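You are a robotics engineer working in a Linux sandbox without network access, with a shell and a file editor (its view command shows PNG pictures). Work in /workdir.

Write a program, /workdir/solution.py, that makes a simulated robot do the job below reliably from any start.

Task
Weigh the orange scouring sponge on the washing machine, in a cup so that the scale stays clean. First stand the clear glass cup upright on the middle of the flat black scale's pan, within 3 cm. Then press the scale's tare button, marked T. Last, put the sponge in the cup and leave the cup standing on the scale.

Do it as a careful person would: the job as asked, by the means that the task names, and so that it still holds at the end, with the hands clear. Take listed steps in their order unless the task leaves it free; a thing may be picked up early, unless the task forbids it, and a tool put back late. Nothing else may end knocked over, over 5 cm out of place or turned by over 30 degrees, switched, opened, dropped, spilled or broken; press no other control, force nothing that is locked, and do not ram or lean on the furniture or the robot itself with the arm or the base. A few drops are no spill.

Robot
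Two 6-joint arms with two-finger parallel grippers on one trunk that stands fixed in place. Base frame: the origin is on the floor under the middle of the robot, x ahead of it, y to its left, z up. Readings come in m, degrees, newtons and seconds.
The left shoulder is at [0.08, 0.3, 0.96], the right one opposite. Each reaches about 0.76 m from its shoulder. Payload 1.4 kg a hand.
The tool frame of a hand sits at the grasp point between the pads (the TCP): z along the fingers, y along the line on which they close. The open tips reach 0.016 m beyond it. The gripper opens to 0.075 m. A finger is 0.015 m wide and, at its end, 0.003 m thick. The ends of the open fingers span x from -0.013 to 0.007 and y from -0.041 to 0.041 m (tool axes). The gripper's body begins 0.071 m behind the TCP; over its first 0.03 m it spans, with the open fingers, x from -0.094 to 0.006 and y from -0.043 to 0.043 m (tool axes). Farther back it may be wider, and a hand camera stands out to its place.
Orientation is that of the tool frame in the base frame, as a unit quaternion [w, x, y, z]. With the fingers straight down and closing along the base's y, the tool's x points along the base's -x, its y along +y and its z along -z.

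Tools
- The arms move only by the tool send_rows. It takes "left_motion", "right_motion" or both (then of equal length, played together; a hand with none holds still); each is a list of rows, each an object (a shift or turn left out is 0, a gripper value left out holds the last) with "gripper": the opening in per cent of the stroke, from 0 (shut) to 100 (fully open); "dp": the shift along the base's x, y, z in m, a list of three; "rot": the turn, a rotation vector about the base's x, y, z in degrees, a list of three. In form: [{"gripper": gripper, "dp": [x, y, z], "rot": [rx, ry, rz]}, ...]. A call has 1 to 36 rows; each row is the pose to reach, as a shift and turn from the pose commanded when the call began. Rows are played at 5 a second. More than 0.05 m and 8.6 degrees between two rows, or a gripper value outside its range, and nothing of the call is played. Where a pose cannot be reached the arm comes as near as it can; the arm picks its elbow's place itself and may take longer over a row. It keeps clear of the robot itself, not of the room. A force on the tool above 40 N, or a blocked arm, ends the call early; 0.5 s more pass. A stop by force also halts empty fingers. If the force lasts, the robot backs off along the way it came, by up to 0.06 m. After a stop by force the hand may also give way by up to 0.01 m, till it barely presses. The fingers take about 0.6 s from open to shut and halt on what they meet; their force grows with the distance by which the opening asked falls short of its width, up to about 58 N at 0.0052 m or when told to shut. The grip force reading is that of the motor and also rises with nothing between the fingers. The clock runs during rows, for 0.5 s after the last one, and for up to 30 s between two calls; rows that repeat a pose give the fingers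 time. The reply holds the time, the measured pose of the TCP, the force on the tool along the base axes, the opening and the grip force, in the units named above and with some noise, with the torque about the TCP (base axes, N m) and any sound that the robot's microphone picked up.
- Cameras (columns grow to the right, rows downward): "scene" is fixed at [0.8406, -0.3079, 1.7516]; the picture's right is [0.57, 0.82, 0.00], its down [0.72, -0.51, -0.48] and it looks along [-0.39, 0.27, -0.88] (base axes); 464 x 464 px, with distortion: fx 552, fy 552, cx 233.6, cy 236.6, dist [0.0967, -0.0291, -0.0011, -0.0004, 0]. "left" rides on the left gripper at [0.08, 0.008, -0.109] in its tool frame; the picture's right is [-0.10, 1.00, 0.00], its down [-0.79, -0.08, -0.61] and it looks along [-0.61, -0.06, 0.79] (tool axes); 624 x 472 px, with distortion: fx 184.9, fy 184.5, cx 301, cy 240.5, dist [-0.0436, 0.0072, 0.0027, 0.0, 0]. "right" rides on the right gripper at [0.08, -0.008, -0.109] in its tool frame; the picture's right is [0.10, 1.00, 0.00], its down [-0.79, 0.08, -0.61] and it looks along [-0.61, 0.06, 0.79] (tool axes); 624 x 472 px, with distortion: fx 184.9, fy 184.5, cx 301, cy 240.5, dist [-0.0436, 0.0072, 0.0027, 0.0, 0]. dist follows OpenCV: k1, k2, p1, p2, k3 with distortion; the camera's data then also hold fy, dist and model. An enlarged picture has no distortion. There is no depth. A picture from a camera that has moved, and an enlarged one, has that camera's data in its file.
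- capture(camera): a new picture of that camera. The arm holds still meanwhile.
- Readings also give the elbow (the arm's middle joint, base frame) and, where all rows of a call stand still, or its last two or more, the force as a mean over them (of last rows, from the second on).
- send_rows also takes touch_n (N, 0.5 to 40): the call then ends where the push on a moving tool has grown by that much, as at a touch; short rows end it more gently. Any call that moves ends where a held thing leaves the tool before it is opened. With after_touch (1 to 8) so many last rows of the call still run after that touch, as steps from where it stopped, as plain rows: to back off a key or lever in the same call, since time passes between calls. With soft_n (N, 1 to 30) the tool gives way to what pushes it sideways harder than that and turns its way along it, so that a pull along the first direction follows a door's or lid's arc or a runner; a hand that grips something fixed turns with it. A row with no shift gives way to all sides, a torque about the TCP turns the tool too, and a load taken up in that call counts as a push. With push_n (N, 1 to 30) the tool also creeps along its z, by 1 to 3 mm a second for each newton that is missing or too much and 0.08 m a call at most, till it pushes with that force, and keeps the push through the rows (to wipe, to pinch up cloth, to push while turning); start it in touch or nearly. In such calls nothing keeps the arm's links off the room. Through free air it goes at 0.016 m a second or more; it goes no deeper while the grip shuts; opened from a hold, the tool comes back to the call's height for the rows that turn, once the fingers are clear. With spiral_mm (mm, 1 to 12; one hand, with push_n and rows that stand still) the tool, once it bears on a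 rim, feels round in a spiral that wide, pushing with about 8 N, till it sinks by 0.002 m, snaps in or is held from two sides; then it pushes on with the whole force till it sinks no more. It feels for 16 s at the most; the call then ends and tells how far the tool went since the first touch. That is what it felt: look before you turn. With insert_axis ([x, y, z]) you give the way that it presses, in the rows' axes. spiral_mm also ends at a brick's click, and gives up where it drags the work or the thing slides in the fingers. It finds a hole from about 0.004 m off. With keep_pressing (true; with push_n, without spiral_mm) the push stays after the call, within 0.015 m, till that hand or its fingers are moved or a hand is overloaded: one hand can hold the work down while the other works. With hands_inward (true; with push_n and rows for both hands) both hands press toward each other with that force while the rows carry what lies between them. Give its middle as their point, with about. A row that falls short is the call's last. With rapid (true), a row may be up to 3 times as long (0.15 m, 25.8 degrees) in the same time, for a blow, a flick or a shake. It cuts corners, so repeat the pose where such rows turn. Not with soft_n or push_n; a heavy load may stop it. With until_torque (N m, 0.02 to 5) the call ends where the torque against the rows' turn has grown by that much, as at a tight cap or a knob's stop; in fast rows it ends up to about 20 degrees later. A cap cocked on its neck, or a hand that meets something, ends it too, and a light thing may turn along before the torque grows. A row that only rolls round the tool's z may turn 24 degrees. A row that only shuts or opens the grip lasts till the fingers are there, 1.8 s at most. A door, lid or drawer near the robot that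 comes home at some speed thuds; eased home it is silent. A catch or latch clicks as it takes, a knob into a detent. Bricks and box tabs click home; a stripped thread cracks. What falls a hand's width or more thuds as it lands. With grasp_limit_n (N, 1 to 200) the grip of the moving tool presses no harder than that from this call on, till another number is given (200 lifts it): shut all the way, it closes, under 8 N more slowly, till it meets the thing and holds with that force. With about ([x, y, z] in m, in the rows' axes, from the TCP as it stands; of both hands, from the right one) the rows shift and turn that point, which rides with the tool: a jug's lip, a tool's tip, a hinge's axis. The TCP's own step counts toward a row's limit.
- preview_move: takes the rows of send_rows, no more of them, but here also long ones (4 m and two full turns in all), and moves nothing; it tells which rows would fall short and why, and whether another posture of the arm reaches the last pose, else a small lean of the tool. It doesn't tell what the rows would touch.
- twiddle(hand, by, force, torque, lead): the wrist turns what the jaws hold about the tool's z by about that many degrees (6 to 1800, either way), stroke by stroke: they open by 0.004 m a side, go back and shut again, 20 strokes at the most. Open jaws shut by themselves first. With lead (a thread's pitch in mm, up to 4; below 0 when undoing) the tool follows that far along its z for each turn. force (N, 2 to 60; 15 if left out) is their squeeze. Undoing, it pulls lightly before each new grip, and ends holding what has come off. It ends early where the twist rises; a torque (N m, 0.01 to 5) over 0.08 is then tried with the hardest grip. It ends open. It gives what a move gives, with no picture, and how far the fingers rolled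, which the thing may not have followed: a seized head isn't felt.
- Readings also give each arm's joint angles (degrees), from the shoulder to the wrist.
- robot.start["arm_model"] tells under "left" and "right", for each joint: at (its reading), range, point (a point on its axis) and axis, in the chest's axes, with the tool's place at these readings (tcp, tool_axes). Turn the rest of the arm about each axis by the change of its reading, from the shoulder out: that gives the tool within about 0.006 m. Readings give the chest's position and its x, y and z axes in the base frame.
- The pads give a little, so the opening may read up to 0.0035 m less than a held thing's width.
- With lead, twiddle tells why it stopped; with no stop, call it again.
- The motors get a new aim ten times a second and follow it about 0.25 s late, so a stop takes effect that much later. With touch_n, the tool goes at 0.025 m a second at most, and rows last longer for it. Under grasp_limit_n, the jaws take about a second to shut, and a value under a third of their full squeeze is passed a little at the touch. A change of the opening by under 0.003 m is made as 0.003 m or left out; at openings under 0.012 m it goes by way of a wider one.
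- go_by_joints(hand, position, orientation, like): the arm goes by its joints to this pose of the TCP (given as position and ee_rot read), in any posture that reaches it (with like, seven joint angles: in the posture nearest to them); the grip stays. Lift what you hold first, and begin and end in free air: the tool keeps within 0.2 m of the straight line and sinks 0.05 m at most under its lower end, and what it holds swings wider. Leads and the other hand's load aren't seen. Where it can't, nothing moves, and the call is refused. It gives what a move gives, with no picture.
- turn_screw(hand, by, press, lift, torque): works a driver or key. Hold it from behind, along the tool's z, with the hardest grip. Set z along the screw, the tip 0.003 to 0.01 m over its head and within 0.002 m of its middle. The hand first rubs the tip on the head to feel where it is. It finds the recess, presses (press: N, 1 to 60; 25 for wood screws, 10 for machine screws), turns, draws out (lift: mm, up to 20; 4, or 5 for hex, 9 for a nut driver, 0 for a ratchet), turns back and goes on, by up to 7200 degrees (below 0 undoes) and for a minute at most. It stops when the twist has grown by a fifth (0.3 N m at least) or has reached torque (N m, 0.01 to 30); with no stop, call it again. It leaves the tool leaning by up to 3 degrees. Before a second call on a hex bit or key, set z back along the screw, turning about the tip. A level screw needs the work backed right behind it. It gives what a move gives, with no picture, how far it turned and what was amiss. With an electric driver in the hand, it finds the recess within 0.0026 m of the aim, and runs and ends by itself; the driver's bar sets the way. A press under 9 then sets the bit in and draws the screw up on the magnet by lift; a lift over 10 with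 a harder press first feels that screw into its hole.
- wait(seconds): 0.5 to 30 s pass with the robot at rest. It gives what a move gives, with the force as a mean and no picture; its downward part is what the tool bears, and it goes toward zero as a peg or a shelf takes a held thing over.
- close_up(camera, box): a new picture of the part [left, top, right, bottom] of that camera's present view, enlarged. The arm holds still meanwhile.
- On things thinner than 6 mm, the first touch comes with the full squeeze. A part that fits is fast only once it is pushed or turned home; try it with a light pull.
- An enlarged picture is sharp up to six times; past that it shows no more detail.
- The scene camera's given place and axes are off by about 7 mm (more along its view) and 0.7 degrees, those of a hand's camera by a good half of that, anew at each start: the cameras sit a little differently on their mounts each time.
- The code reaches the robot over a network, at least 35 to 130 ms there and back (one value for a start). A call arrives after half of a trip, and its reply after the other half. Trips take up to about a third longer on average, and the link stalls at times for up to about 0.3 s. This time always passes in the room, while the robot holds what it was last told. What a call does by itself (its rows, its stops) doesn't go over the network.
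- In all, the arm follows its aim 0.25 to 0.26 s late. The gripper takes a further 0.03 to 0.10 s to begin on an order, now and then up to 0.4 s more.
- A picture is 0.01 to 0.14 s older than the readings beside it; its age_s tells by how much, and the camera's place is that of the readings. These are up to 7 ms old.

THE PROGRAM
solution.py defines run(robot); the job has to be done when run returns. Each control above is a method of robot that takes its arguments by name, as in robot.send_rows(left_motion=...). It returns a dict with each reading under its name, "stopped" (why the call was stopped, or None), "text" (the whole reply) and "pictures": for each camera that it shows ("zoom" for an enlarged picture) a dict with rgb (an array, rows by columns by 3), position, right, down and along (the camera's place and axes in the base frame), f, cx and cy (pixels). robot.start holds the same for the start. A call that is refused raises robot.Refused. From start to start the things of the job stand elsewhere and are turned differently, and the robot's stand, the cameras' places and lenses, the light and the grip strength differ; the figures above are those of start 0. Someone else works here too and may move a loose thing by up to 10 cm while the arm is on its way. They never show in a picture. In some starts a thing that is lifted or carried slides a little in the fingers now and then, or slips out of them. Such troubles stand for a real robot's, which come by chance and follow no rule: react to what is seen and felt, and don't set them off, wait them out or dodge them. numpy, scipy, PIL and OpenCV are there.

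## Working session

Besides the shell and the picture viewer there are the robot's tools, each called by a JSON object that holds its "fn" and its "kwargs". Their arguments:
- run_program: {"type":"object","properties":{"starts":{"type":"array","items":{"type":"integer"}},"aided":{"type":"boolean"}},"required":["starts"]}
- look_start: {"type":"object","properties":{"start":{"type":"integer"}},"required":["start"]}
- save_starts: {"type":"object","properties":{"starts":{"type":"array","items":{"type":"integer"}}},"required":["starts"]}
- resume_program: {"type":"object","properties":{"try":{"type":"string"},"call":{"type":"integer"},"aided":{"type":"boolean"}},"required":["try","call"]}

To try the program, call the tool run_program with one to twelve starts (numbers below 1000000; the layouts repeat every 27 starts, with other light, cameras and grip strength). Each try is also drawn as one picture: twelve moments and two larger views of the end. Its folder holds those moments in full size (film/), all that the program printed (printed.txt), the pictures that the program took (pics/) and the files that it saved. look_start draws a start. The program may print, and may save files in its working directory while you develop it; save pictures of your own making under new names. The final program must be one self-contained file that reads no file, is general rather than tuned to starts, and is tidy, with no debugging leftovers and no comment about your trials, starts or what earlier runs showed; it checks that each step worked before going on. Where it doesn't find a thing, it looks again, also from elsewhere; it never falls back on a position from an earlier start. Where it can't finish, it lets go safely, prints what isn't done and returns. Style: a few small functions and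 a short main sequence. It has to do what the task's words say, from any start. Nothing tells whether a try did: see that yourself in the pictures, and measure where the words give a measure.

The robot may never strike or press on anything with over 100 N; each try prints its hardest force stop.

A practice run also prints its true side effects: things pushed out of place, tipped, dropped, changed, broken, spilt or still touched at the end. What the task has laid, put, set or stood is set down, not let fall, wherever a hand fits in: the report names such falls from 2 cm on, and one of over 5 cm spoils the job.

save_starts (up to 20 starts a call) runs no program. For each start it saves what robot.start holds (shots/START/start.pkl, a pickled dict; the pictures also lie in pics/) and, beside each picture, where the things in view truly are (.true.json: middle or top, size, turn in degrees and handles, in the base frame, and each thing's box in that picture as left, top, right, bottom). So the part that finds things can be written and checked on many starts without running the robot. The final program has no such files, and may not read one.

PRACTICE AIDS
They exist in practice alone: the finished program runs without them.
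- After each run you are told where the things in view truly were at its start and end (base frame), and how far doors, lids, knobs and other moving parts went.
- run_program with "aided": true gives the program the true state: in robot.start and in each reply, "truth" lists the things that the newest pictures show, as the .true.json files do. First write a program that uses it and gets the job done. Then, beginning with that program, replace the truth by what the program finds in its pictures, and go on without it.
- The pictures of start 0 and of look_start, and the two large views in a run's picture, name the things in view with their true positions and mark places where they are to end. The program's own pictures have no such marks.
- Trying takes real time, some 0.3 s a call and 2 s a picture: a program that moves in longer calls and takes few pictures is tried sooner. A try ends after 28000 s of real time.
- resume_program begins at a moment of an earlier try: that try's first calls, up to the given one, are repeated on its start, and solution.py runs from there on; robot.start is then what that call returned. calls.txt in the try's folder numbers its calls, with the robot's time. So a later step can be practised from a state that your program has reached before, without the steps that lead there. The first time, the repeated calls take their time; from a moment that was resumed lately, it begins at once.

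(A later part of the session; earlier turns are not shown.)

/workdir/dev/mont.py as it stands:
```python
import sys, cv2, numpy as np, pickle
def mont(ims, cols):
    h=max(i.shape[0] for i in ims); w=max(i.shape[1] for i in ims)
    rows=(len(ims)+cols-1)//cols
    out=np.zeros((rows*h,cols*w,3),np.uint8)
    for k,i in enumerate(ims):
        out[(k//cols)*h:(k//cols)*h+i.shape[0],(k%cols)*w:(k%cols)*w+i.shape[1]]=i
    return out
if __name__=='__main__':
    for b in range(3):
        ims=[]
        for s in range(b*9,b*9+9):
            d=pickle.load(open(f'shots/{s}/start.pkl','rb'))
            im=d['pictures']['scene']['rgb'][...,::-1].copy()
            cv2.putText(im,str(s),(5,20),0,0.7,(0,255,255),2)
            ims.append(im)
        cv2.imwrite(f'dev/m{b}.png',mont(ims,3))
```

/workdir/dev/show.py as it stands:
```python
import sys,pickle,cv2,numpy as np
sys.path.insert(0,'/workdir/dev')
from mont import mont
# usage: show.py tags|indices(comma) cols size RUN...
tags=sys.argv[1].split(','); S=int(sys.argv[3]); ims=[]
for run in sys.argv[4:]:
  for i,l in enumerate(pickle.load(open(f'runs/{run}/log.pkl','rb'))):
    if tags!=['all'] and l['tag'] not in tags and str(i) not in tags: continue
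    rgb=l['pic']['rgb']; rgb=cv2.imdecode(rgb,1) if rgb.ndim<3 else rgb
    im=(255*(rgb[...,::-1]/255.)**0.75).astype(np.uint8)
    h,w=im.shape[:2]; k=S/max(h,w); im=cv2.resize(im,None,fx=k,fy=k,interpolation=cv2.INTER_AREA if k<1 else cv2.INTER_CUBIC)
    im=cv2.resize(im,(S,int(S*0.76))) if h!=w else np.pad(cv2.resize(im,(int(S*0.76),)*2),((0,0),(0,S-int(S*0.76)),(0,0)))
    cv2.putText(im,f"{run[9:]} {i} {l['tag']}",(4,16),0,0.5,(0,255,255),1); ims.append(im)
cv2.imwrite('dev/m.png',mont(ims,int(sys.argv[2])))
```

```bash
cd /workdir && python3 - <<'E'
import pickle
for r in ('027_start14',):
    print([(i,l['tag']) for i,l in enumerate(pickle.load(open(f'runs/{r}/log.pkl','rb')))][20:42])
E
python3 dev/show.py into,poke,33,34,35,36 4 400 027_start14
```

```text
[(20, 'sdown'), (21, 'side'), (22, 'slift'), (23, 'cup'), (24, 'held'), (25, 'into'), (26, 'locate'), (27, 'cup'), (28, 'fill'), (29, 'cup'), (30, 'poke'), (31, 'cup'), (32, 'poke'), (33, 'cup'), (34, 'poke'), (35, 'locate'), (36, 'cup'), (37, 'cups'), (38, 'cup'), (39, 'cup'), (40, 'cup'), (41, 'cup')]
```

View /workdir/dev/m.png

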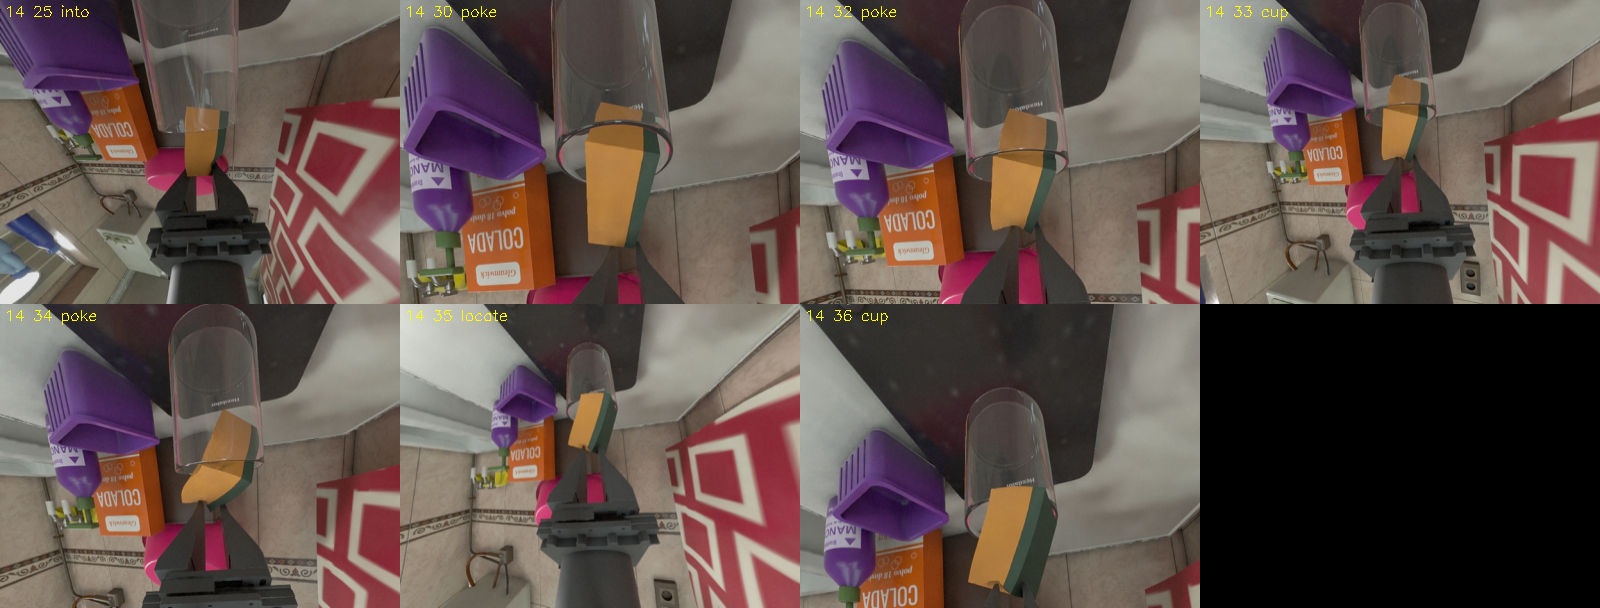

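```bash
cd /workdir
head -22 dev/e10.py | cut -c1-220; grep -n "click" -B1 -A3 runs/027_start18/calls.txt | head; for r in 1 14 18; do grep -n "gripper.: 0\|gripper\": 0" runs/027_start$r/calls.txt | cut -c1-100 | head -5; done; sed -n 1,5p runs/027_start18/calls.txt | cut -c1-200
```

```text
def tr(hand):
    hand.read(hand.robot.capture(camera=hand.side)) if False else _truth(hand.robot.wait(seconds=0.5))
    return np.array(TRUE["scouring sponge"]["centre"]), np.array(TRUE["tumbler"]["centre"]) + [0, 0, 0.046]
def st(hand, rim0, heading):
    sp, rim = tr(hand); A = turn(UP, heading)
    return f"sp {mm(A.T @ (sp - rim))} h{mm(TRUE['scouring sponge']['top_z'] - sp[2])} cup {mm((A.T @ (rim - rim0))[:2])} {TRUE['tumbler']['tilt']}d"
def run(robot):
    robot.start["pictures"] = {s: take(robot, s, None) for s in ("scene", "left", "right")}
    hand = Hand(robot, SIDE)
    sp, rim0 = tr(hand); heading = hand.bearing(rim0); inside = hand.R.T @ (sp - hand.p); scene = Scene(robot)
    hand.move(hand.p + [-0.01, 0, 0.05], hand.R)
    for pitch, dx, dy in TRIALS:
        sp, rim0 = tr(hand)
        R = tool_axes(heading, pitch); goal = rim0 + ahead(heading, dx, dy, 0.052); p = goal - R @ inside
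        hand.settle(p + 0.004 * UP, R)
        for _ in range(2):
            p = hand.p + goal - tr(hand)[0]; hand.settle(p, R, within=0.001)
        inside = hand.R.T @ (tr(hand)[0] - hand.p)
        out = [st(hand, rim0, heading)]
        for z in DOWN:
1 2.4 s send_rows
2 4.7 s send_rows
3 4.8 s capture
4 4.9 s capture
5 9.1 s send_rows
```

```bash
cd /workdir && cat mk.sh && wc -l src/*.py && cat src/a_head.py src/b_geo.py src/c_vis.py
```

```text
#!/bin/bash
cd /workdir
if [ "$1" = final ]; then cat src/[a-f]_*.py | grep -v '^ *note(' > solution.py
else cat src/[a-f]_*.py src/note.py "${@:2}" > solution.py; fi
python3 -c "import ast;ast.parse(open('solution.py').read())" && wc -l solution.py
   34 src/a_head.py
   68 src/b_geo.py
  128 src/c_vis.py
  119 src/d_see.py
  176 src/e_hand.py
  347 src/f_task.py
   43 src/note.py
  915 total
"""Weighs the sponge in the glass: stands the glass on the scale, presses tare, puts the sponge in."""
import cv2
import numpy as np
from scipy import ndimage
from scipy.spatial.transform import Rotation

# Lengths are in metres, angles in degrees. A pose is a pair of a place and a matrix of axes.
UP = np.array([0.0, 0.0, 1.0])
TOP = 0.85

# The scale, about the middle of its plate, with x away from its display.
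SCALE_SIZE, SCALE_HEIGHT = np.array([0.22, 0.17]), 0.018
DISPLAY = np.array([-0.086, 0.0]), np.array([0.024, 0.061])
PAN, TARE = np.array([0.018, 0.0, 0.0]), np.array([-0.086, -0.055, 0.003])

CUP_HEIGHT, CUP_RADIUS, CUP_FOOT, CUP_MASS = 0.0925, 0.039, 0.0342, 0.25

# The sponge on its long edge, about the middle of its top, with x toward its green pad.
SPONGE_LENGTH, SPONGE_HEIGHT, SPONGE_TOP = 0.072, 0.063, TOP + 0.066
FOAM = np.array([-0.0042, 0.0]), np.array([0.029, SPONGE_LENGTH])
PAD = np.array([0.0145, 0.0]), np.array([0.0084, SPONGE_LENGTH])

# The hand, in tool axes; the lag of each joint behind its aim; the give of the three lifting joints per kg m.
OPEN = 0.075
TIP, CAMERA = np.array([0.007, 0.0, 0.015]), np.array([0.088, 0.0, -0.12])
FINGER = np.array([[0.0077, 0.0201, -0.045], [0.0073, 0.0069, -0.013], [0.0069, 0.0024, 0.0147],
                   [0.006, 0.0001, 0.0153], [-0.0054, -0.0004, 0.0129], [-0.0409, 0.0009, -0.03]])
JOINT_LAG, JOINT_GIVE = np.array([0.27, 1.0, 0.8, 0.65, 0.45, 0.35]), np.array([7.0, 7.0, 56.0])


class Unfinished(Exception):
    """A step that could not be done."""


# ---- Geometry

def unit(v):
    v = np.asarray(v, float)
    return v / np.linalg.norm(v, axis=-1, keepdims=True)


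def apart(a, b):
    """Level distance between two places."""
    return np.linalg.norm((a - b)[:2])


def turn(axis, degrees):
    return Rotation.from_rotvec(np.radians(degrees) * unit(axis)).as_matrix()


def turn_between(a, b):
    """The rotation vector that takes the axes a to the axes b."""
    return Rotation.from_matrix(b @ a.T).as_rotvec(degrees=True)


def ahead(heading, forward, left=0.0, up=0.0):
    return turn(UP, heading) @ [forward, left, up]


def placed(pose, points):
    return points @ pose[1].T + pose[0]


def grid(middle, reach, step):
    """Points on a level square round a place, rows along x and columns along y."""
    ticks = step * np.arange(-round(reach / step), round(reach / step) + 1)
    return middle + np.stack(np.meshgrid(ticks, ticks, [0.0], indexing="ij"), -1)[:, :, 0]


def block(middle, reach, height):
    """27 points that fill a block round a place."""
    return middle + (np.array(list(np.ndindex(3, 3, 3))) - 1) * [reach, reach, height]


def outside(xy, middle, size):
    """How far points lie outside a rectangle; below 0 within it."""
    return (abs(xy - middle) - size / 2).max(-1)


def strokes(corners, step):
    """Cuts a polyline into short directed strokes, (n, 2, 3)."""
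    corners, out = np.asarray(corners, float), []
    for a, b in zip(corners, corners[1:]):
        line = np.linspace(a, b, max(1, round(np.linalg.norm(b - a) / step)) + 1)
        out.append(np.stack([line[:-1], line[1:]], 1))
    return np.concatenate(out)


def rectangle(middle, size, step, radius=0.0):
    """Strokes counter-clockwise round a level rectangle with rounded corners."""
    corners = []
    for k, sign in enumerate([(1, 1), (-1, 1), (-1, -1), (1, -1)]):
        for a in np.radians(90 * k + np.linspace(0, 90, 5 if radius else 1)):
            corners.append([*(middle + sign * (size / 2 - radius) + radius * np.array([np.cos(a), np.sin(a)])), 0])
    return strokes(corners + corners[:1], step)


def ring(radius, height, count):
    a = np.linspace(0, 2 * np.pi, count + 1)
    return strokes(np.c_[radius * np.cos(a), radius * np.sin(a), np.full(count + 1, height)], 1.0)


# ---- Pictures

def project(pic, points):
    d = np.asarray(points) - pic["position"]
    depth = np.maximum(d @ pic["along"], 1e-3)
    x, y = d @ pic["right"] / depth, d @ pic["down"] / depth
    k1, k2, p1, p2, k3 = pic.get("dist", np.zeros(5))
    r2 = np.minimum(x * x + y * y, 9.0)
    g = 1 + r2 * (k1 + r2 * (k2 + r2 * k3))
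    u = x * g + 2 * p1 * x * y + p2 * (r2 + 2 * x * x)
    v = y * g + p1 * (r2 + 2 * y * y) + 2 * p2 * x * y
    return np.stack([pic["cx"] + pic["f"] * u, pic["cy"] + pic.get("fy", pic["f"]) * v], -1)


def in_view(pic, lines, at=0.0):
    """Those of the strokes about a place that the picture shows."""
    uv = project(pic, at + lines.mean(1))
    return lines[((uv > 4) & (uv < np.array(pic["rgb"].shape[1::-1]) - 4)).all(1)]


def reframe(pic, R, p):
    """The picture with its camera turned by R and then shifted by p."""
    return {**pic, "position": R @ pic["position"] + p, **{k: R @ pic[k] for k in ("right", "down", "along")}}


def take(robot, camera, view, points=None):
    """A new picture; enlarged to these points, as `view` shows them, if any are given."""
    if points is None:
        return robot.capture(camera=camera)["pictures"][camera]
    size = np.array(view["rgb"].shape[1::-1])
    uv = np.clip(project(view, np.reshape(points, (-1, 3))), 0, size)
    half = size / 2 * np.clip(max(1.15 * np.ptp(uv, axis=0) / size), 1 / 6, 1)
    middle = np.clip((uv.min(0) + uv.max(0)) / 2, half, size - half)
    return robot.close_up(camera=camera, box=[int(v) for v in (*(middle - half), *(middle + half))])["pictures"]["zoom"]


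def sample(image, uv, beyond=np.nan):
    return ndimage.map_coordinates(image, [uv[..., 1], uv[..., 0]], order=1, cval=beyond)


def log_colours(rgb, blur=0.8):
    return np.log(cv2.GaussianBlur(rgb.astype(np.float32), (0, 0), blur) + 25)


def step_edge(image):
    """Strength of a step from dark to bright along a stroke's normal."""
    return lambda uv, n: sample(image, uv + n) - sample(image, uv - n)


def colour_edge(pic):
    """Strength of any change of colour across a stroke."""
    planes = log_colours(pic["rgb"]).transpose(2, 0, 1)
    return lambda uv, n: np.sqrt(sum(step_edge(plane)(uv, n) ** 2 for plane in planes) / 3)


def fit_edges(pic, strength, least, model, spread, reaches, start=0.0):
    """Moves the strokes model(x) onto the picture's edges; x has zero mean and this spread.

    Returns x and the share of the strokes that then lie on an edge."""
    spread = np.asarray(spread, float)
    x = np.zeros(len(spread)) + start
    for reach in reaches:
        lines = model(x)
        ends = project(pic, lines)
        mid, n = project(pic, lines.mean(1)), unit((ends[:, 1] - ends[:, 0])[:, ::-1] * [-1, 1] + 1e-9)
        wide = np.maximum(2.5, reach * pic["f"] / np.linalg.norm(lines.mean(1) - pic["position"], axis=1))
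        s = wide[:, None] * np.linspace(-1, 1, 4 * int(min(wide.max(), 60)) + 1)
        g = np.nan_to_num(strength(mid[:, None] + s[..., None] * n[:, None], n[:, None]))
        rows, k = np.arange(len(g)), (g * (1 - 0.4 * (s / wide[:, None]) ** 2)).argmax(1)
        found = g[rows, k] > least
        w = np.maximum(g - 0.6 * g[rows, k, None], 0) * (abs(s - s[rows, k, None]) < 2.1) + 1e-12
        edge = mid + n * ((w * s).sum(1) / w.sum(1))[:, None]

        def miss(x):
            return np.sum((project(pic, model(x).mean(1)) - edge) * n, 1) / np.maximum(0.5, wide / 5)
        for _ in range(6):
            r = miss(x)
            J = np.stack([miss(x + 1e-3 * e) - r for e in np.diag(spread)], 1) * 1e3
            w = found / (1 + r * r) ** 1.5
            x = x - spread * np.linalg.solve(J.T @ (w[:, None] * J) + np.eye(len(x)), J.T @ (w * r) + x / spread)
    return x, np.mean(found & (abs(miss(x)) < 2))


def match(pic, image, near, reach, size, contrasts):
    """Score and pose of a level pattern that fits within `size`.

    contrasts(xy) lists pairs of its parts; of each pair the first is the brighter in the image."""
    step, best = size / 70, (0.0, (near, np.eye(3)))
    places = grid(near, reach + size / 2, step)
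    plan = sample(image, project(pic, places), np.median(image)).astype(np.float32)
    for axes in (turn(UP, heading) for heading in range(0, 360, 4)):
        pairs = contrasts((grid(np.zeros(3), size / 2, step) @ axes)[..., :2])
        score = np.prod([np.maximum(cv2.filter2D(plan, -1, a / a.sum() - b / b.sum()), 0) for a, b in pairs], axis=0)
        if score.max() > best[0]:
            best = score.max(), (places.reshape(-1, 3)[score.argmax()], axes)
    return best


def refine(pic, strength, least, outline, pose, depth):
    """Fits outline(pose) of a level thing to the edges, letting its distance be off by about `depth`.

    Returns its pose, the shift along the view that its size asks for, and the share that fits."""
    sight = unit(pose[0] - pic["position"])

    def moved(x):
        return pose[0] + [x[0], x[1], 0], turn(UP, x[2]) @ pose[1]
    x, share = fit_edges(pic, strength, least, lambda x: outline(moved(x)) + x[3] * sight,
                         [0.01, 0.01, 4, depth], [0.008, 0.005, 0.003, 0.002])
    return moved(x), x[3] * sight, share


def line_field(pic, blur):
    """At each pixel the doubled direction across the thin line there, of length 0 (none) to 1 (a clear one)."""
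    slope, steps = (cv2.Sobel(image, -1, 1, 0) + 1j * cv2.Sobel(image, -1, 0, 1)
                    for image in (log_colours(pic["rgb"], blur), log_colours(cv2.medianBlur(pic["rgb"], 7), blur)))
    field, energy, steps = (ndimage.gaussian_filter(a.sum(2), blur) for a in (slope ** 2, abs(slope) ** 2, abs(steps) ** 2))
    return field / (energy + steps + 2 * np.percentile(energy, 25) + 1e-5)


def best_place(pic, field, lines, places):
    """The mean agreement with the picture's lines, and the place, at which these strokes agree best."""
    places = places.reshape(-1, 3)
    ends = project(pic, places[:, None, None] + lines)
    way = (ends[..., 1, :] - ends[..., 0, :]) @ [1, 1j] + 1e-9
    score = -(sample(field, ends.mean(-2), 0) * np.conj(way / abs(way)) ** 2).real.mean(1)
    return score.max(), places[score.argmax()]
```

```bash
cd /workdir && cat src/d_see.py src/e_hand.py src/note.py
```

```text
# ---- The things in the pictures. A camera is a Hand or the Scene.

class Scene:
    def __init__(self, robot):
        self.robot, self.view = robot, take(robot, "scene", None)

    def look(self, points=None):
        return take(self.robot, "scene", self.view, points)


def scale_strokes(scale, eye):
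    """The scale's plate and display as seen from eye, dark on the same side of every stroke."""
    plate = placed(scale, rectangle(0, SCALE_SIZE, 0.006, 0.02))
    outward = np.cross(plate[:, 1] - plate[:, 0], UP)
    plate[..., 2] -= np.where(np.sum(outward * (eye - plate[:, 0]), 1) > 0, 0.004, 0.0005)[:, None]
    return np.concatenate([plate, placed(scale, rectangle(*DISPLAY, 0.004))[:, ::-1]])


def spot_scale(camera, near, reach):
    """Pose of the dark plate with its bright display, or None."""
    def contrasts(xy):
        plate, display = outside(xy, 0, SCALE_SIZE), outside(xy, *DISPLAY)
        return (abs(plate - 0.01) < 0.006, plate < -0.004), (display < 0, abs(display - 0.007) < 0.004)
    pic = camera.look()
    image = log_colours(pic["rgb"]).mean(2)
    score, pose = match(pic, image, np.r_[near[:2], TOP + SCALE_HEIGHT], reach, 0.3, contrasts)
    pose, _, share = refine(pic, step_edge(image), 0.12, lambda pose: scale_strokes(pose, pic["position"]), pose, 0.02)
    note("scale", pic, camera, pose[0], score, share)
    return pose if score > 0.1 and share > 0.45 else None


def off_scale(scale, place):
    """How far a place lies beside the scale; below 0 over it."""
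    return outside(((place - scale[0]) @ scale[1])[:2], 0, SCALE_SIZE)


def ground(scale, place):
    """The point on the scale's plate, or else on the machine's top, under a place."""
    return np.r_[place[:2], TOP + SCALE_HEIGHT * (off_scale(scale, place) < 0)]


def cup_strokes(foot, eye):
    """The lines of the upright glass about its foot, as seen from eye: rim, sides, floor and foot."""
    x, distance = unit((eye - foot) * [1, 1, 0]), apart(eye, foot)
    cos = np.clip((CUP_FOOT + (CUP_RADIUS - CUP_FOOT) * (eye - foot)[2] / CUP_HEIGHT) / distance, 0, 1)
    sides = [strokes([CUP_FOOT * out, CUP_RADIUS * out + CUP_HEIGHT * UP], 0.006)
             for out in (cos * x + sign * np.sqrt(1 - cos ** 2) * np.cross(UP, x) for sign in (-1, 1))]
    base = ring(CUP_FOOT, 0, 32)
    return np.concatenate([ring(CUP_RADIUS, CUP_HEIGHT, 40), *sides, ring(0.032, 0.01, 20), base[base.mean(1) @ x > 0]])


def check_cup(camera, foot, least=0.48, slack=0.005):
    """The glass's foot if an enlarged picture shows it near this place, within `slack` in height, or None."""
    pic = camera.look(block(foot + CUP_HEIGHT / 2 * UP, 0.055 + slack, 0.06 + slack))
    lines, sight = in_view(pic, cup_strokes(foot, pic["position"]), foot), unit(foot + CUP_HEIGHT / 2 * UP - pic["position"])
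    if len(lines) < 40:
        return None
    levels = foot + UP * np.arange(-slack, slack + 0.001, 0.0025)[:, None, None, None]
    _, found = best_place(pic, line_field(pic, 2.0), lines, grid(levels, 0.013 + slack, 0.002))
    field = line_field(pic, 0.8)
    for step in [0.002] * round(slack / 0.005) + [0.001, 0.0005]:
        score, found = best_place(pic, field, lines, grid(found + step * sight * np.arange(-3, 4, 1.5)[:, None, None, None], step, step / 2))
    note("cup", pic, camera, found, score, len(lines))
    return found if score > least else None


def spot_cup(camera, scale, near, reach):
    """The foot of the upright glass within reach of a place, or None."""
    pic = camera.look(block(ground(scale, near) + CUP_HEIGHT / 2 * UP, reach + 0.04, 0.05))
    pixel = np.linalg.norm(near - pic["position"]) / pic["f"]
    field, tiles = line_field(pic, max(0.8, 0.00135 / pixel)), grid(near, reach, 0.048).reshape(-1, 3)
    guesses = [best_place(pic, field, cup_strokes(tile, pic["position"])[::2], grid(tile, 0.024, 0.003))
               for tile in (ground(scale, tile) for tile in tiles)]
    note("cups", pic, camera, None, *sorted([g[0] for g in guesses])[::-1][:3])
    checked = (check_cup(camera, ground(scale, guess)) for _, guess in sorted(guesses, key=lambda g: -g[0])[:6])
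    return next((foot for foot in checked if foot is not None), None)


def sponge_colours(pic):
    """1 where the picture has the sponge's orange, -1 where it has its dark green."""
    rgb = cv2.GaussianBlur(pic["rgb"].astype(np.float32), (0, 0), 1.0)
    hue, saturation, value = cv2.cvtColor(rgb, cv2.COLOR_RGB2HSV).transpose(2, 0, 1)
    orange = (abs(hue - 32) < 9.5) & (saturation > 0.55) & (value > 35)
    green = (rgb[..., 1] > 1.1 * np.sqrt(rgb[..., 0] * rgb[..., 2])) & (hue > 55) & (value < 100)
    return orange.astype(np.float32) - green


def spot_sponge(camera, near, reach):
    """Pose of the sponge standing on its long edge within reach of a place, or None."""
    def contrasts(xy):
        foam, pad = outside(xy, *FOAM), outside(xy, *PAD)
        return (foam < 0, abs(foam - 0.003) < 0.003), (foam < 0, pad < 0)
    near = np.r_[near[:2], SPONGE_TOP]
    pic = camera.look(block(near, reach + 0.04, 0.01))
    colours, red = sponge_colours(pic), cv2.GaussianBlur(pic["rgb"][..., 0].astype(np.float32), (0, 0), 1.0)
    red = np.minimum(red / np.percentile(np.r_[red[colours > 0], 255], 85), 1.2)
    score, pose = match(pic, np.where(colours > 0, red ** 2, colours), near, reach, 0.1, contrasts)
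    outline = rectangle(*FOAM, 0.002)[:, ::-1]
    pose, nearer, share = refine(pic, step_edge(red), 0.02, lambda pose: placed(pose, outline), pose, 0.003)
    note("sponge", pic, camera, pose[0] + nearer, score, share)
    return (pose[0] + nearer, pose[1]) if score > 0.45 and share > 0.6 else None


def covered(pic, points):
    """Mask of the smallest convex patch of the picture that holds these points."""
    hull = cv2.convexHull(np.clip(project(pic, np.reshape(points, (-1, 3))), -5000, 5000).astype(np.int32))
    return cv2.fillConvexPoly(np.zeros(pic["rgb"].shape[:2], np.uint8), hull, 1) > 0


def sponge_at_cup(camera, foot):
    """How much of the glass the sponge fills in the picture, and how much sticks out, as shares of the glass."""
    pic = camera.look(block(foot + CUP_HEIGHT * 0.7 * UP, 0.065, 0.075))
    glass = covered(pic, foot + np.r_[ring(CUP_FOOT, 0, 24), ring(CUP_RADIUS + 0.002, CUP_HEIGHT + 0.002, 24)])
    patches, _ = ndimage.label(ndimage.binary_opening(sponge_colours(pic) > 0, iterations=3))
    sponge = np.isin(patches, patches[glass & (patches > 0)])
    note("fill", pic, camera, None, np.sum(sponge & glass) / glass.sum(), np.sum(sponge & ~glass) / glass.sum())
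    return np.sum(sponge & glass) / max(1, glass.sum()), np.sum(sponge & ~glass) / max(1, glass.sum())


# ---- The arm

class Chain:
    """Closed-form kinematics of one arm, built from its arm model."""

    def __init__(self, model, chest):
        point, axis = np.array(model["point"]) + chest, np.array(model["axis"])
        tcp, axes = np.array(model["tcp"]) + chest, np.array(model["tool_axes"]).T
        along = np.linalg.lstsq(np.c_[axis[5], -axis[6]], point[6] - point[5], rcond=None)[0][0]
        wrist = point[5] + along * axis[5]
        self.base = np.r_[point[0][:2], point[1][2]]
        self.ahead, *self.links = np.linalg.norm(np.diff([self.base, *point[[1, 3, 4]], wrist], axis=0), axis=1)
        self.wrist = axes.T @ (wrist - tcp)
        joints = [0, 1, 3, 4, 5, 6]
        self.low, self.high = np.array(model["range"])[joints].T + self.angles(tcp, axes) - np.array(model["at"])[joints]
        self.low[2] = 0.0

    def angles(self, p, R):
        """Joint angles for a pose, or for the nearest one that leaves the elbow a little bent."""
        upper, fore, link = self.links
        w = p + R @ self.wrist - self.base
        heading = np.arctan2(w[1], w[0])
        slope, swing, roll = Rotation.from_matrix(turn(UP, -np.degrees(heading)) @ R).as_euler("YXZ")
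        slope %= 2 * np.pi
        out, up = np.hypot(*w[:2]) - self.ahead - link * np.sin(slope), w[2] - link * np.cos(slope)
        elbow = np.arccos(np.clip((out ** 2 + up ** 2 - upper ** 2 - fore ** 2) / (2 * upper * fore), -1, 0.995))
        lift = np.arctan2(out, up) - np.arctan2(fore * np.sin(elbow), upper + fore * np.cos(elbow))
        return np.degrees([heading, lift, elbow, slope - lift - elbow, -swing, roll])

    def pose(self, q):
        slopes = np.radians(np.cumsum(q[1:4]))
        R = turn(UP, q[0]) @ Rotation.from_euler("YXZ", [sum(q[1:4]), -q[4], q[5]], degrees=True).as_matrix()
        w = ahead(q[0], self.ahead + self.links @ np.sin(slopes), 0, self.links @ np.cos(slopes))
        return self.base + w - R @ self.wrist, R

    def sag(self, q):
        """How far the joints give under a kilogram in the hand."""
        joints = self.ahead + np.cumsum([0, *(self.links[:2] * np.sin(np.radians(np.cumsum(q[1:3]))))])
        return np.r_[0, JOINT_GIVE * (apart(self.pose(q)[0], self.base) - joints), 0, 0]


class Hand:
    """One arm. Its pose p, R is the reading, corrected by what its camera has seen."""

    def __init__(self, robot, side):
        self.robot, self.side = robot, side
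        self.chain = Chain(robot.start["arm_model"][side], np.array(robot.start["chest position"]))
        self.shift, self.offsets, self.mount = np.zeros(3), np.zeros(6), np.zeros(3)
        self.read(robot.start)
        self.aim, self.load, self.taken_at = (self.read_p, self.read_R), 0.0, None
        self.lens = reframe(robot.start["pictures"][side], self.read_R.T, -self.read_R.T @ self.read_p)

    @property
    def p(self):
        return self.chain.pose(self.chain.angles(self.read_p, self.read_R) + self.offsets)[0] + self.shift

    @property
    def R(self):
        return self.chain.pose(self.chain.angles(self.read_p, self.read_R) + self.offsets)[1]

    def correct(self, p, R):
        """Takes this to be the true pose: a tilt is put down to the wrist, a large turn to the first joint."""
        yaw = turn_between(self.R, R)[2]
        self.offsets[0] += yaw * (abs(yaw) > 6)
        change = self.angles(self.p + (self.R - R) @ self.chain.wrist, R) - self.angles(self.p, self.R)
        self.offsets[3:] += change[1:4].sum(), change[4], change[5]
        self.shift += p - self.p

    def read(self, reply):
        self.read_p = np.array(reply[f"{self.side}_position"])
        self.read_R = Rotation.from_quat(np.roll(reply[f"{self.side}_ee_rot"], -1)).as_matrix()
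        self.width, self.grip = reply[f"{self.side}_gripper_width"], reply[f"{self.side}_grasp_force"]
        self.heard = str(reply.get("heard"))
        note("reply", reply, self)

    def angles(self, p, R):
        return self.chain.angles(p - self.shift, R) - self.offsets

    def reaches(self, poses, room=5):
        """Whether every joint keeps that many degrees from its limits at these poses."""
        q = np.array([self.angles(*pose) for pose in poses])
        return min(np.min(q - self.chain.low), np.min(self.chain.high - q), 0.4 * q[:, 2].min()) > room

    def bearing(self, p):
        return np.degrees(np.arctan2(*(p - self.shift - self.chain.base)[1::-1]))

    def send(self, rows, **options):
        """Plays rows. True if they only ended since something soft gave way between the fingers."""
        reply = self.robot.send_rows(**{f"{self.side}_motion": rows}, **options)
        self.read(reply)
        self.stopped = reply["stopped"]
        if self.stopped:
            self.aim = self.read_p, self.read_R
        return "left the tool" in str(self.stopped) and self.width > 0.002

    def jaws(self, width, rows=3, **options):
        for _ in range(3):
            if not self.send([dict(gripper=100 * width / OPEN)] * rows, **options):
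                break

    def rows_to(self, p, R, step):
        """Rows for a straight move. Each joint is led by its friction's lag, and let go at the end."""
        way, rot = p - self.p, turn_between(self.R, R)
        n = int(np.clip(np.ceil(max(np.linalg.norm(way) / step, np.linalg.norm(rot) / 4)), 1, 28))
        path = np.array([self.angles(p - t * way, Rotation.from_rotvec(-t * rot, True).as_matrix() @ R)
                         for t in np.linspace(1, 0, n + 1)])
        lead = JOINT_LAG * np.tanh(np.diff(path, axis=0) * min(n, 4) / 0.25)
        first, *rest = (q - self.load * self.chain.sag(q)
                        for q in [path[0] + 0.8 * lead[0], *(path[1:] + lead), path[-1] + lead[-1], path[-1]])
        gap = max(np.linalg.norm(self.read_p - self.aim[0]) / 0.02, np.linalg.norm(turn_between(self.read_R, self.aim[1])) / 4)
        (p0, R0), rows = self.aim, []
        for q in [*np.linspace(self.chain.angles(p0, R0), first, 2 + int(min(gap, 5)))[1:], *rest]:
            self.aim = self.chain.pose(np.clip(q, self.chain.low + 2, self.chain.high - 2))
            rows.append(dict(dp=(self.aim[0] - p0).tolist(), rot=turn_between(R0, self.aim[1]).tolist()))
        return rows

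    def move(self, p, R, step=0.025):
        for _ in range(3):
            if not self.send(self.rows_to(p, R, step)):
                break

    def settle(self, p, R, step=0.025, within=0.002):
        """Moves through free air until the hand is there, learning from its sag what load it bears."""
        p = self.chain.pose(self.chain.angles(p - self.shift, R))[0] + self.shift
        for _ in range(4):
            self.move(p, R, step)
            if self.stopped or np.linalg.norm(p - self.p) < within:
                break
            self.load = np.clip(self.load + 6 * (p - self.p)[2], -0.05, 0.5)

    def view(self):
        return reframe(self.lens, self.R, self.p + self.R @ self.mount)

    def look(self, points=None):
        """A new picture with the camera's corrected place."""
        pic = take(self.robot, self.side, self.view(), points)
        now, on_tool = (np.c_[view["right"], view["down"], view["along"]] for view in (pic, self.lens))
        self.read_R = Rotation.from_matrix(now @ np.linalg.inv(on_tool)).as_matrix()
        self.read_p = pic["position"] - self.read_R @ self.lens["position"]
        return {**pic, **{k: self.view()[k] for k in ("position", "right", "down", "along")}}

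    def finger_strokes(self):
        one = strokes(FINGER, 0.003) + [0, self.width / 2, 0]
        return placed((self.p, self.R), np.concatenate([one, one[:, ::-1] * [1, -1, 1]]))

    def measure_mount(self):
        """Finds how the camera sits on the hand from where it sees the fingers. True if it did."""
        pic = self.look(self.finger_strokes())
        lines = self.finger_strokes()
        x, share = fit_edges(pic, colour_edge(pic), 0.06, lambda x: lines + x, [0.004] * 3, [0.01, 0.006, 0.003, 0.002, 0.002])
        note("mount", pic, self, None, share, *(1000 * self.R.T @ x))
        if share > 0.7:
            self.mount = self.mount - self.R.T @ x
        return share > 0.7

    def locate(self, scale, far=0.105):
        """Corrects the hand's pose by the scale's outline, looking that far for it. True if it was found."""
        pic, p = self.look(), self.p
        lines, edge = in_view(pic, scale_strokes(scale, pic["position"])) - p, step_edge(log_colours(pic["rgb"]).mean(2))
        if len(lines) < 50:
            return False

        def model(x):
            return placed((p + x[:3], Rotation.from_rotvec(x[3:]).as_matrix()), lines)
        for reach in sorted({0.0, far}):
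            spread = [0.01 + reach / 4] * 3 + [0.01 if self.offsets.any() and not reach else 0.03] * 3
            fits = [fit_edges(pic, edge, 0.12, model, spread, [0.025, 0.02, 0.012, 0.008, 0.004, 0.002, 0.001], np.r_[start, 0, 0, 0])
                    for start in grid(np.zeros(3), reach, 0.035).reshape(-1, 3)]
            x, share = max(fits, key=lambda fit: fit[1])
            if share > 0.65:
                break
        note("locate", pic, self, None, share, len(lines), *(1000 * x[:3]), *np.degrees(x[3:]))
        if share > 0.5:
            back = Rotation.from_rotvec(-x[3:]).as_matrix()
            self.correct(p - back @ x[:3], back @ self.R)
        return share > 0.5


import pickle
LOG, TRUE, LINES = [], {}, []
VERBOSE = ()
mm = lambda v: ",".join(str(int(round(1000 * a))) for a in np.atleast_1d(v))
def _truth(reply):
    for t in reply.get("truth") or []:
        if not (t["name"] == "tumbler" and "top" in t): TRUE[t["name"]] = t
_take = take
def take(robot, camera, view, points=None):
    class Spy:
        def capture(self, **k): r = robot.capture(**k); _truth(r); return r
        def close_up(self, **k): r = robot.close_up(**k); _truth(r); return r
    return _take(Spy(), camera, view, points)
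def say(*a):
    LINES.append(" ".join(map(str, a))); open("notes.txt", "w").write("\n".join(LINES) + "\n")
def note(tag, pic, cam, place=None, *vals):
    if tag == "reply":
        _truth(pic); cam.last = pic
        if hasattr(cam, "aim"):
            qa, qm = cam.chain.angles(*cam.aim), cam.chain.angles(cam.read_p, cam.read_R); cup = TRUE.get("tumbler")
            open("trace.txt", "a").write(f"{len(LINES)} t{pic.get('clock')} p {mm(cam.p)} p-aim {mm(cam.read_p - cam.aim[0])} load {mm(cam.load)} dq {np.round(qm - qa, 1)} q {np.round(qm)} J {pic[cam.side + '_joint angles']} w {mm(cam.width)}\n")
        if pic.get("stopped") or pic.get("heard"): say("   !", pic.get("clock"), str(pic.get("stopped"))[:70], pic.get("heard"), "w", mm(cam.width))
        return
    ish = isinstance(cam, Hand); out = [tag, "H" if ish else "S", *[round(float(v), 2) for v in vals]]
    cup, sp, bk = TRUE.get("tumbler"), TRUE.get("scouring sponge"), TRUE.get("soap basket")
    if tag == "cup": out += ["at", mm(place)] + (["err", mm(place + [0, 0, 0.046] - cup["centre"]), "tilt", cup["tilt"]] if cup else [])
    elif tag == "sponge": out += ["at", mm(place)] + (["err", mm(place - [0, 0, 0.032] - sp["centre"])] if sp else [])
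    elif tag == "scale": out += ["at", mm(place)]
    elif place is not None: out += ["off", mm(cam.p - place), "w", mm(cam.width), "g", cam.last[cam.side + "_grasp_force"], "F", np.round(cam.last[cam.side + "_wrist_force"]), "L", mm(cam.load)]
    if sp and cup and tag in ("held", "into", "poke", "fill"):
        A = turn(UP, cam.bearing(np.array(cup["centre"]))) if ish else np.eye(3); rim = np.array(cup["centre"]) + [0, 0, 0.046]
        out += ["| sp", mm(A.T @ (sp["centre"] - rim)), "top", mm(sp["top_z"] - rim[2]), "cup", mm(cup["centre"]), cup["tilt"]]
    if sp and bk and tag in ("sdown", "slift"):
        out += ["| sp-tcp", mm(cam.R.T @ (sp["centre"] - cam.p)), "bk", mm(bk["centre"]), bk["yaw"]]
    say(*out)
    if pic is not None:
        LOG.append(dict(tag=tag, pic={**pic, "rgb": cv2.imencode(".png", pic["rgb"])[1]}, truth=dict(TRUE), place=place, vals=vals, **(dict(p=cam.p, R=cam.R, width=cam.width) if ish else {})))
_run = run
def run(robot):
    try: _run(robot)
    finally: pickle.dump(LOG, open("log.pkl", "wb"))
```

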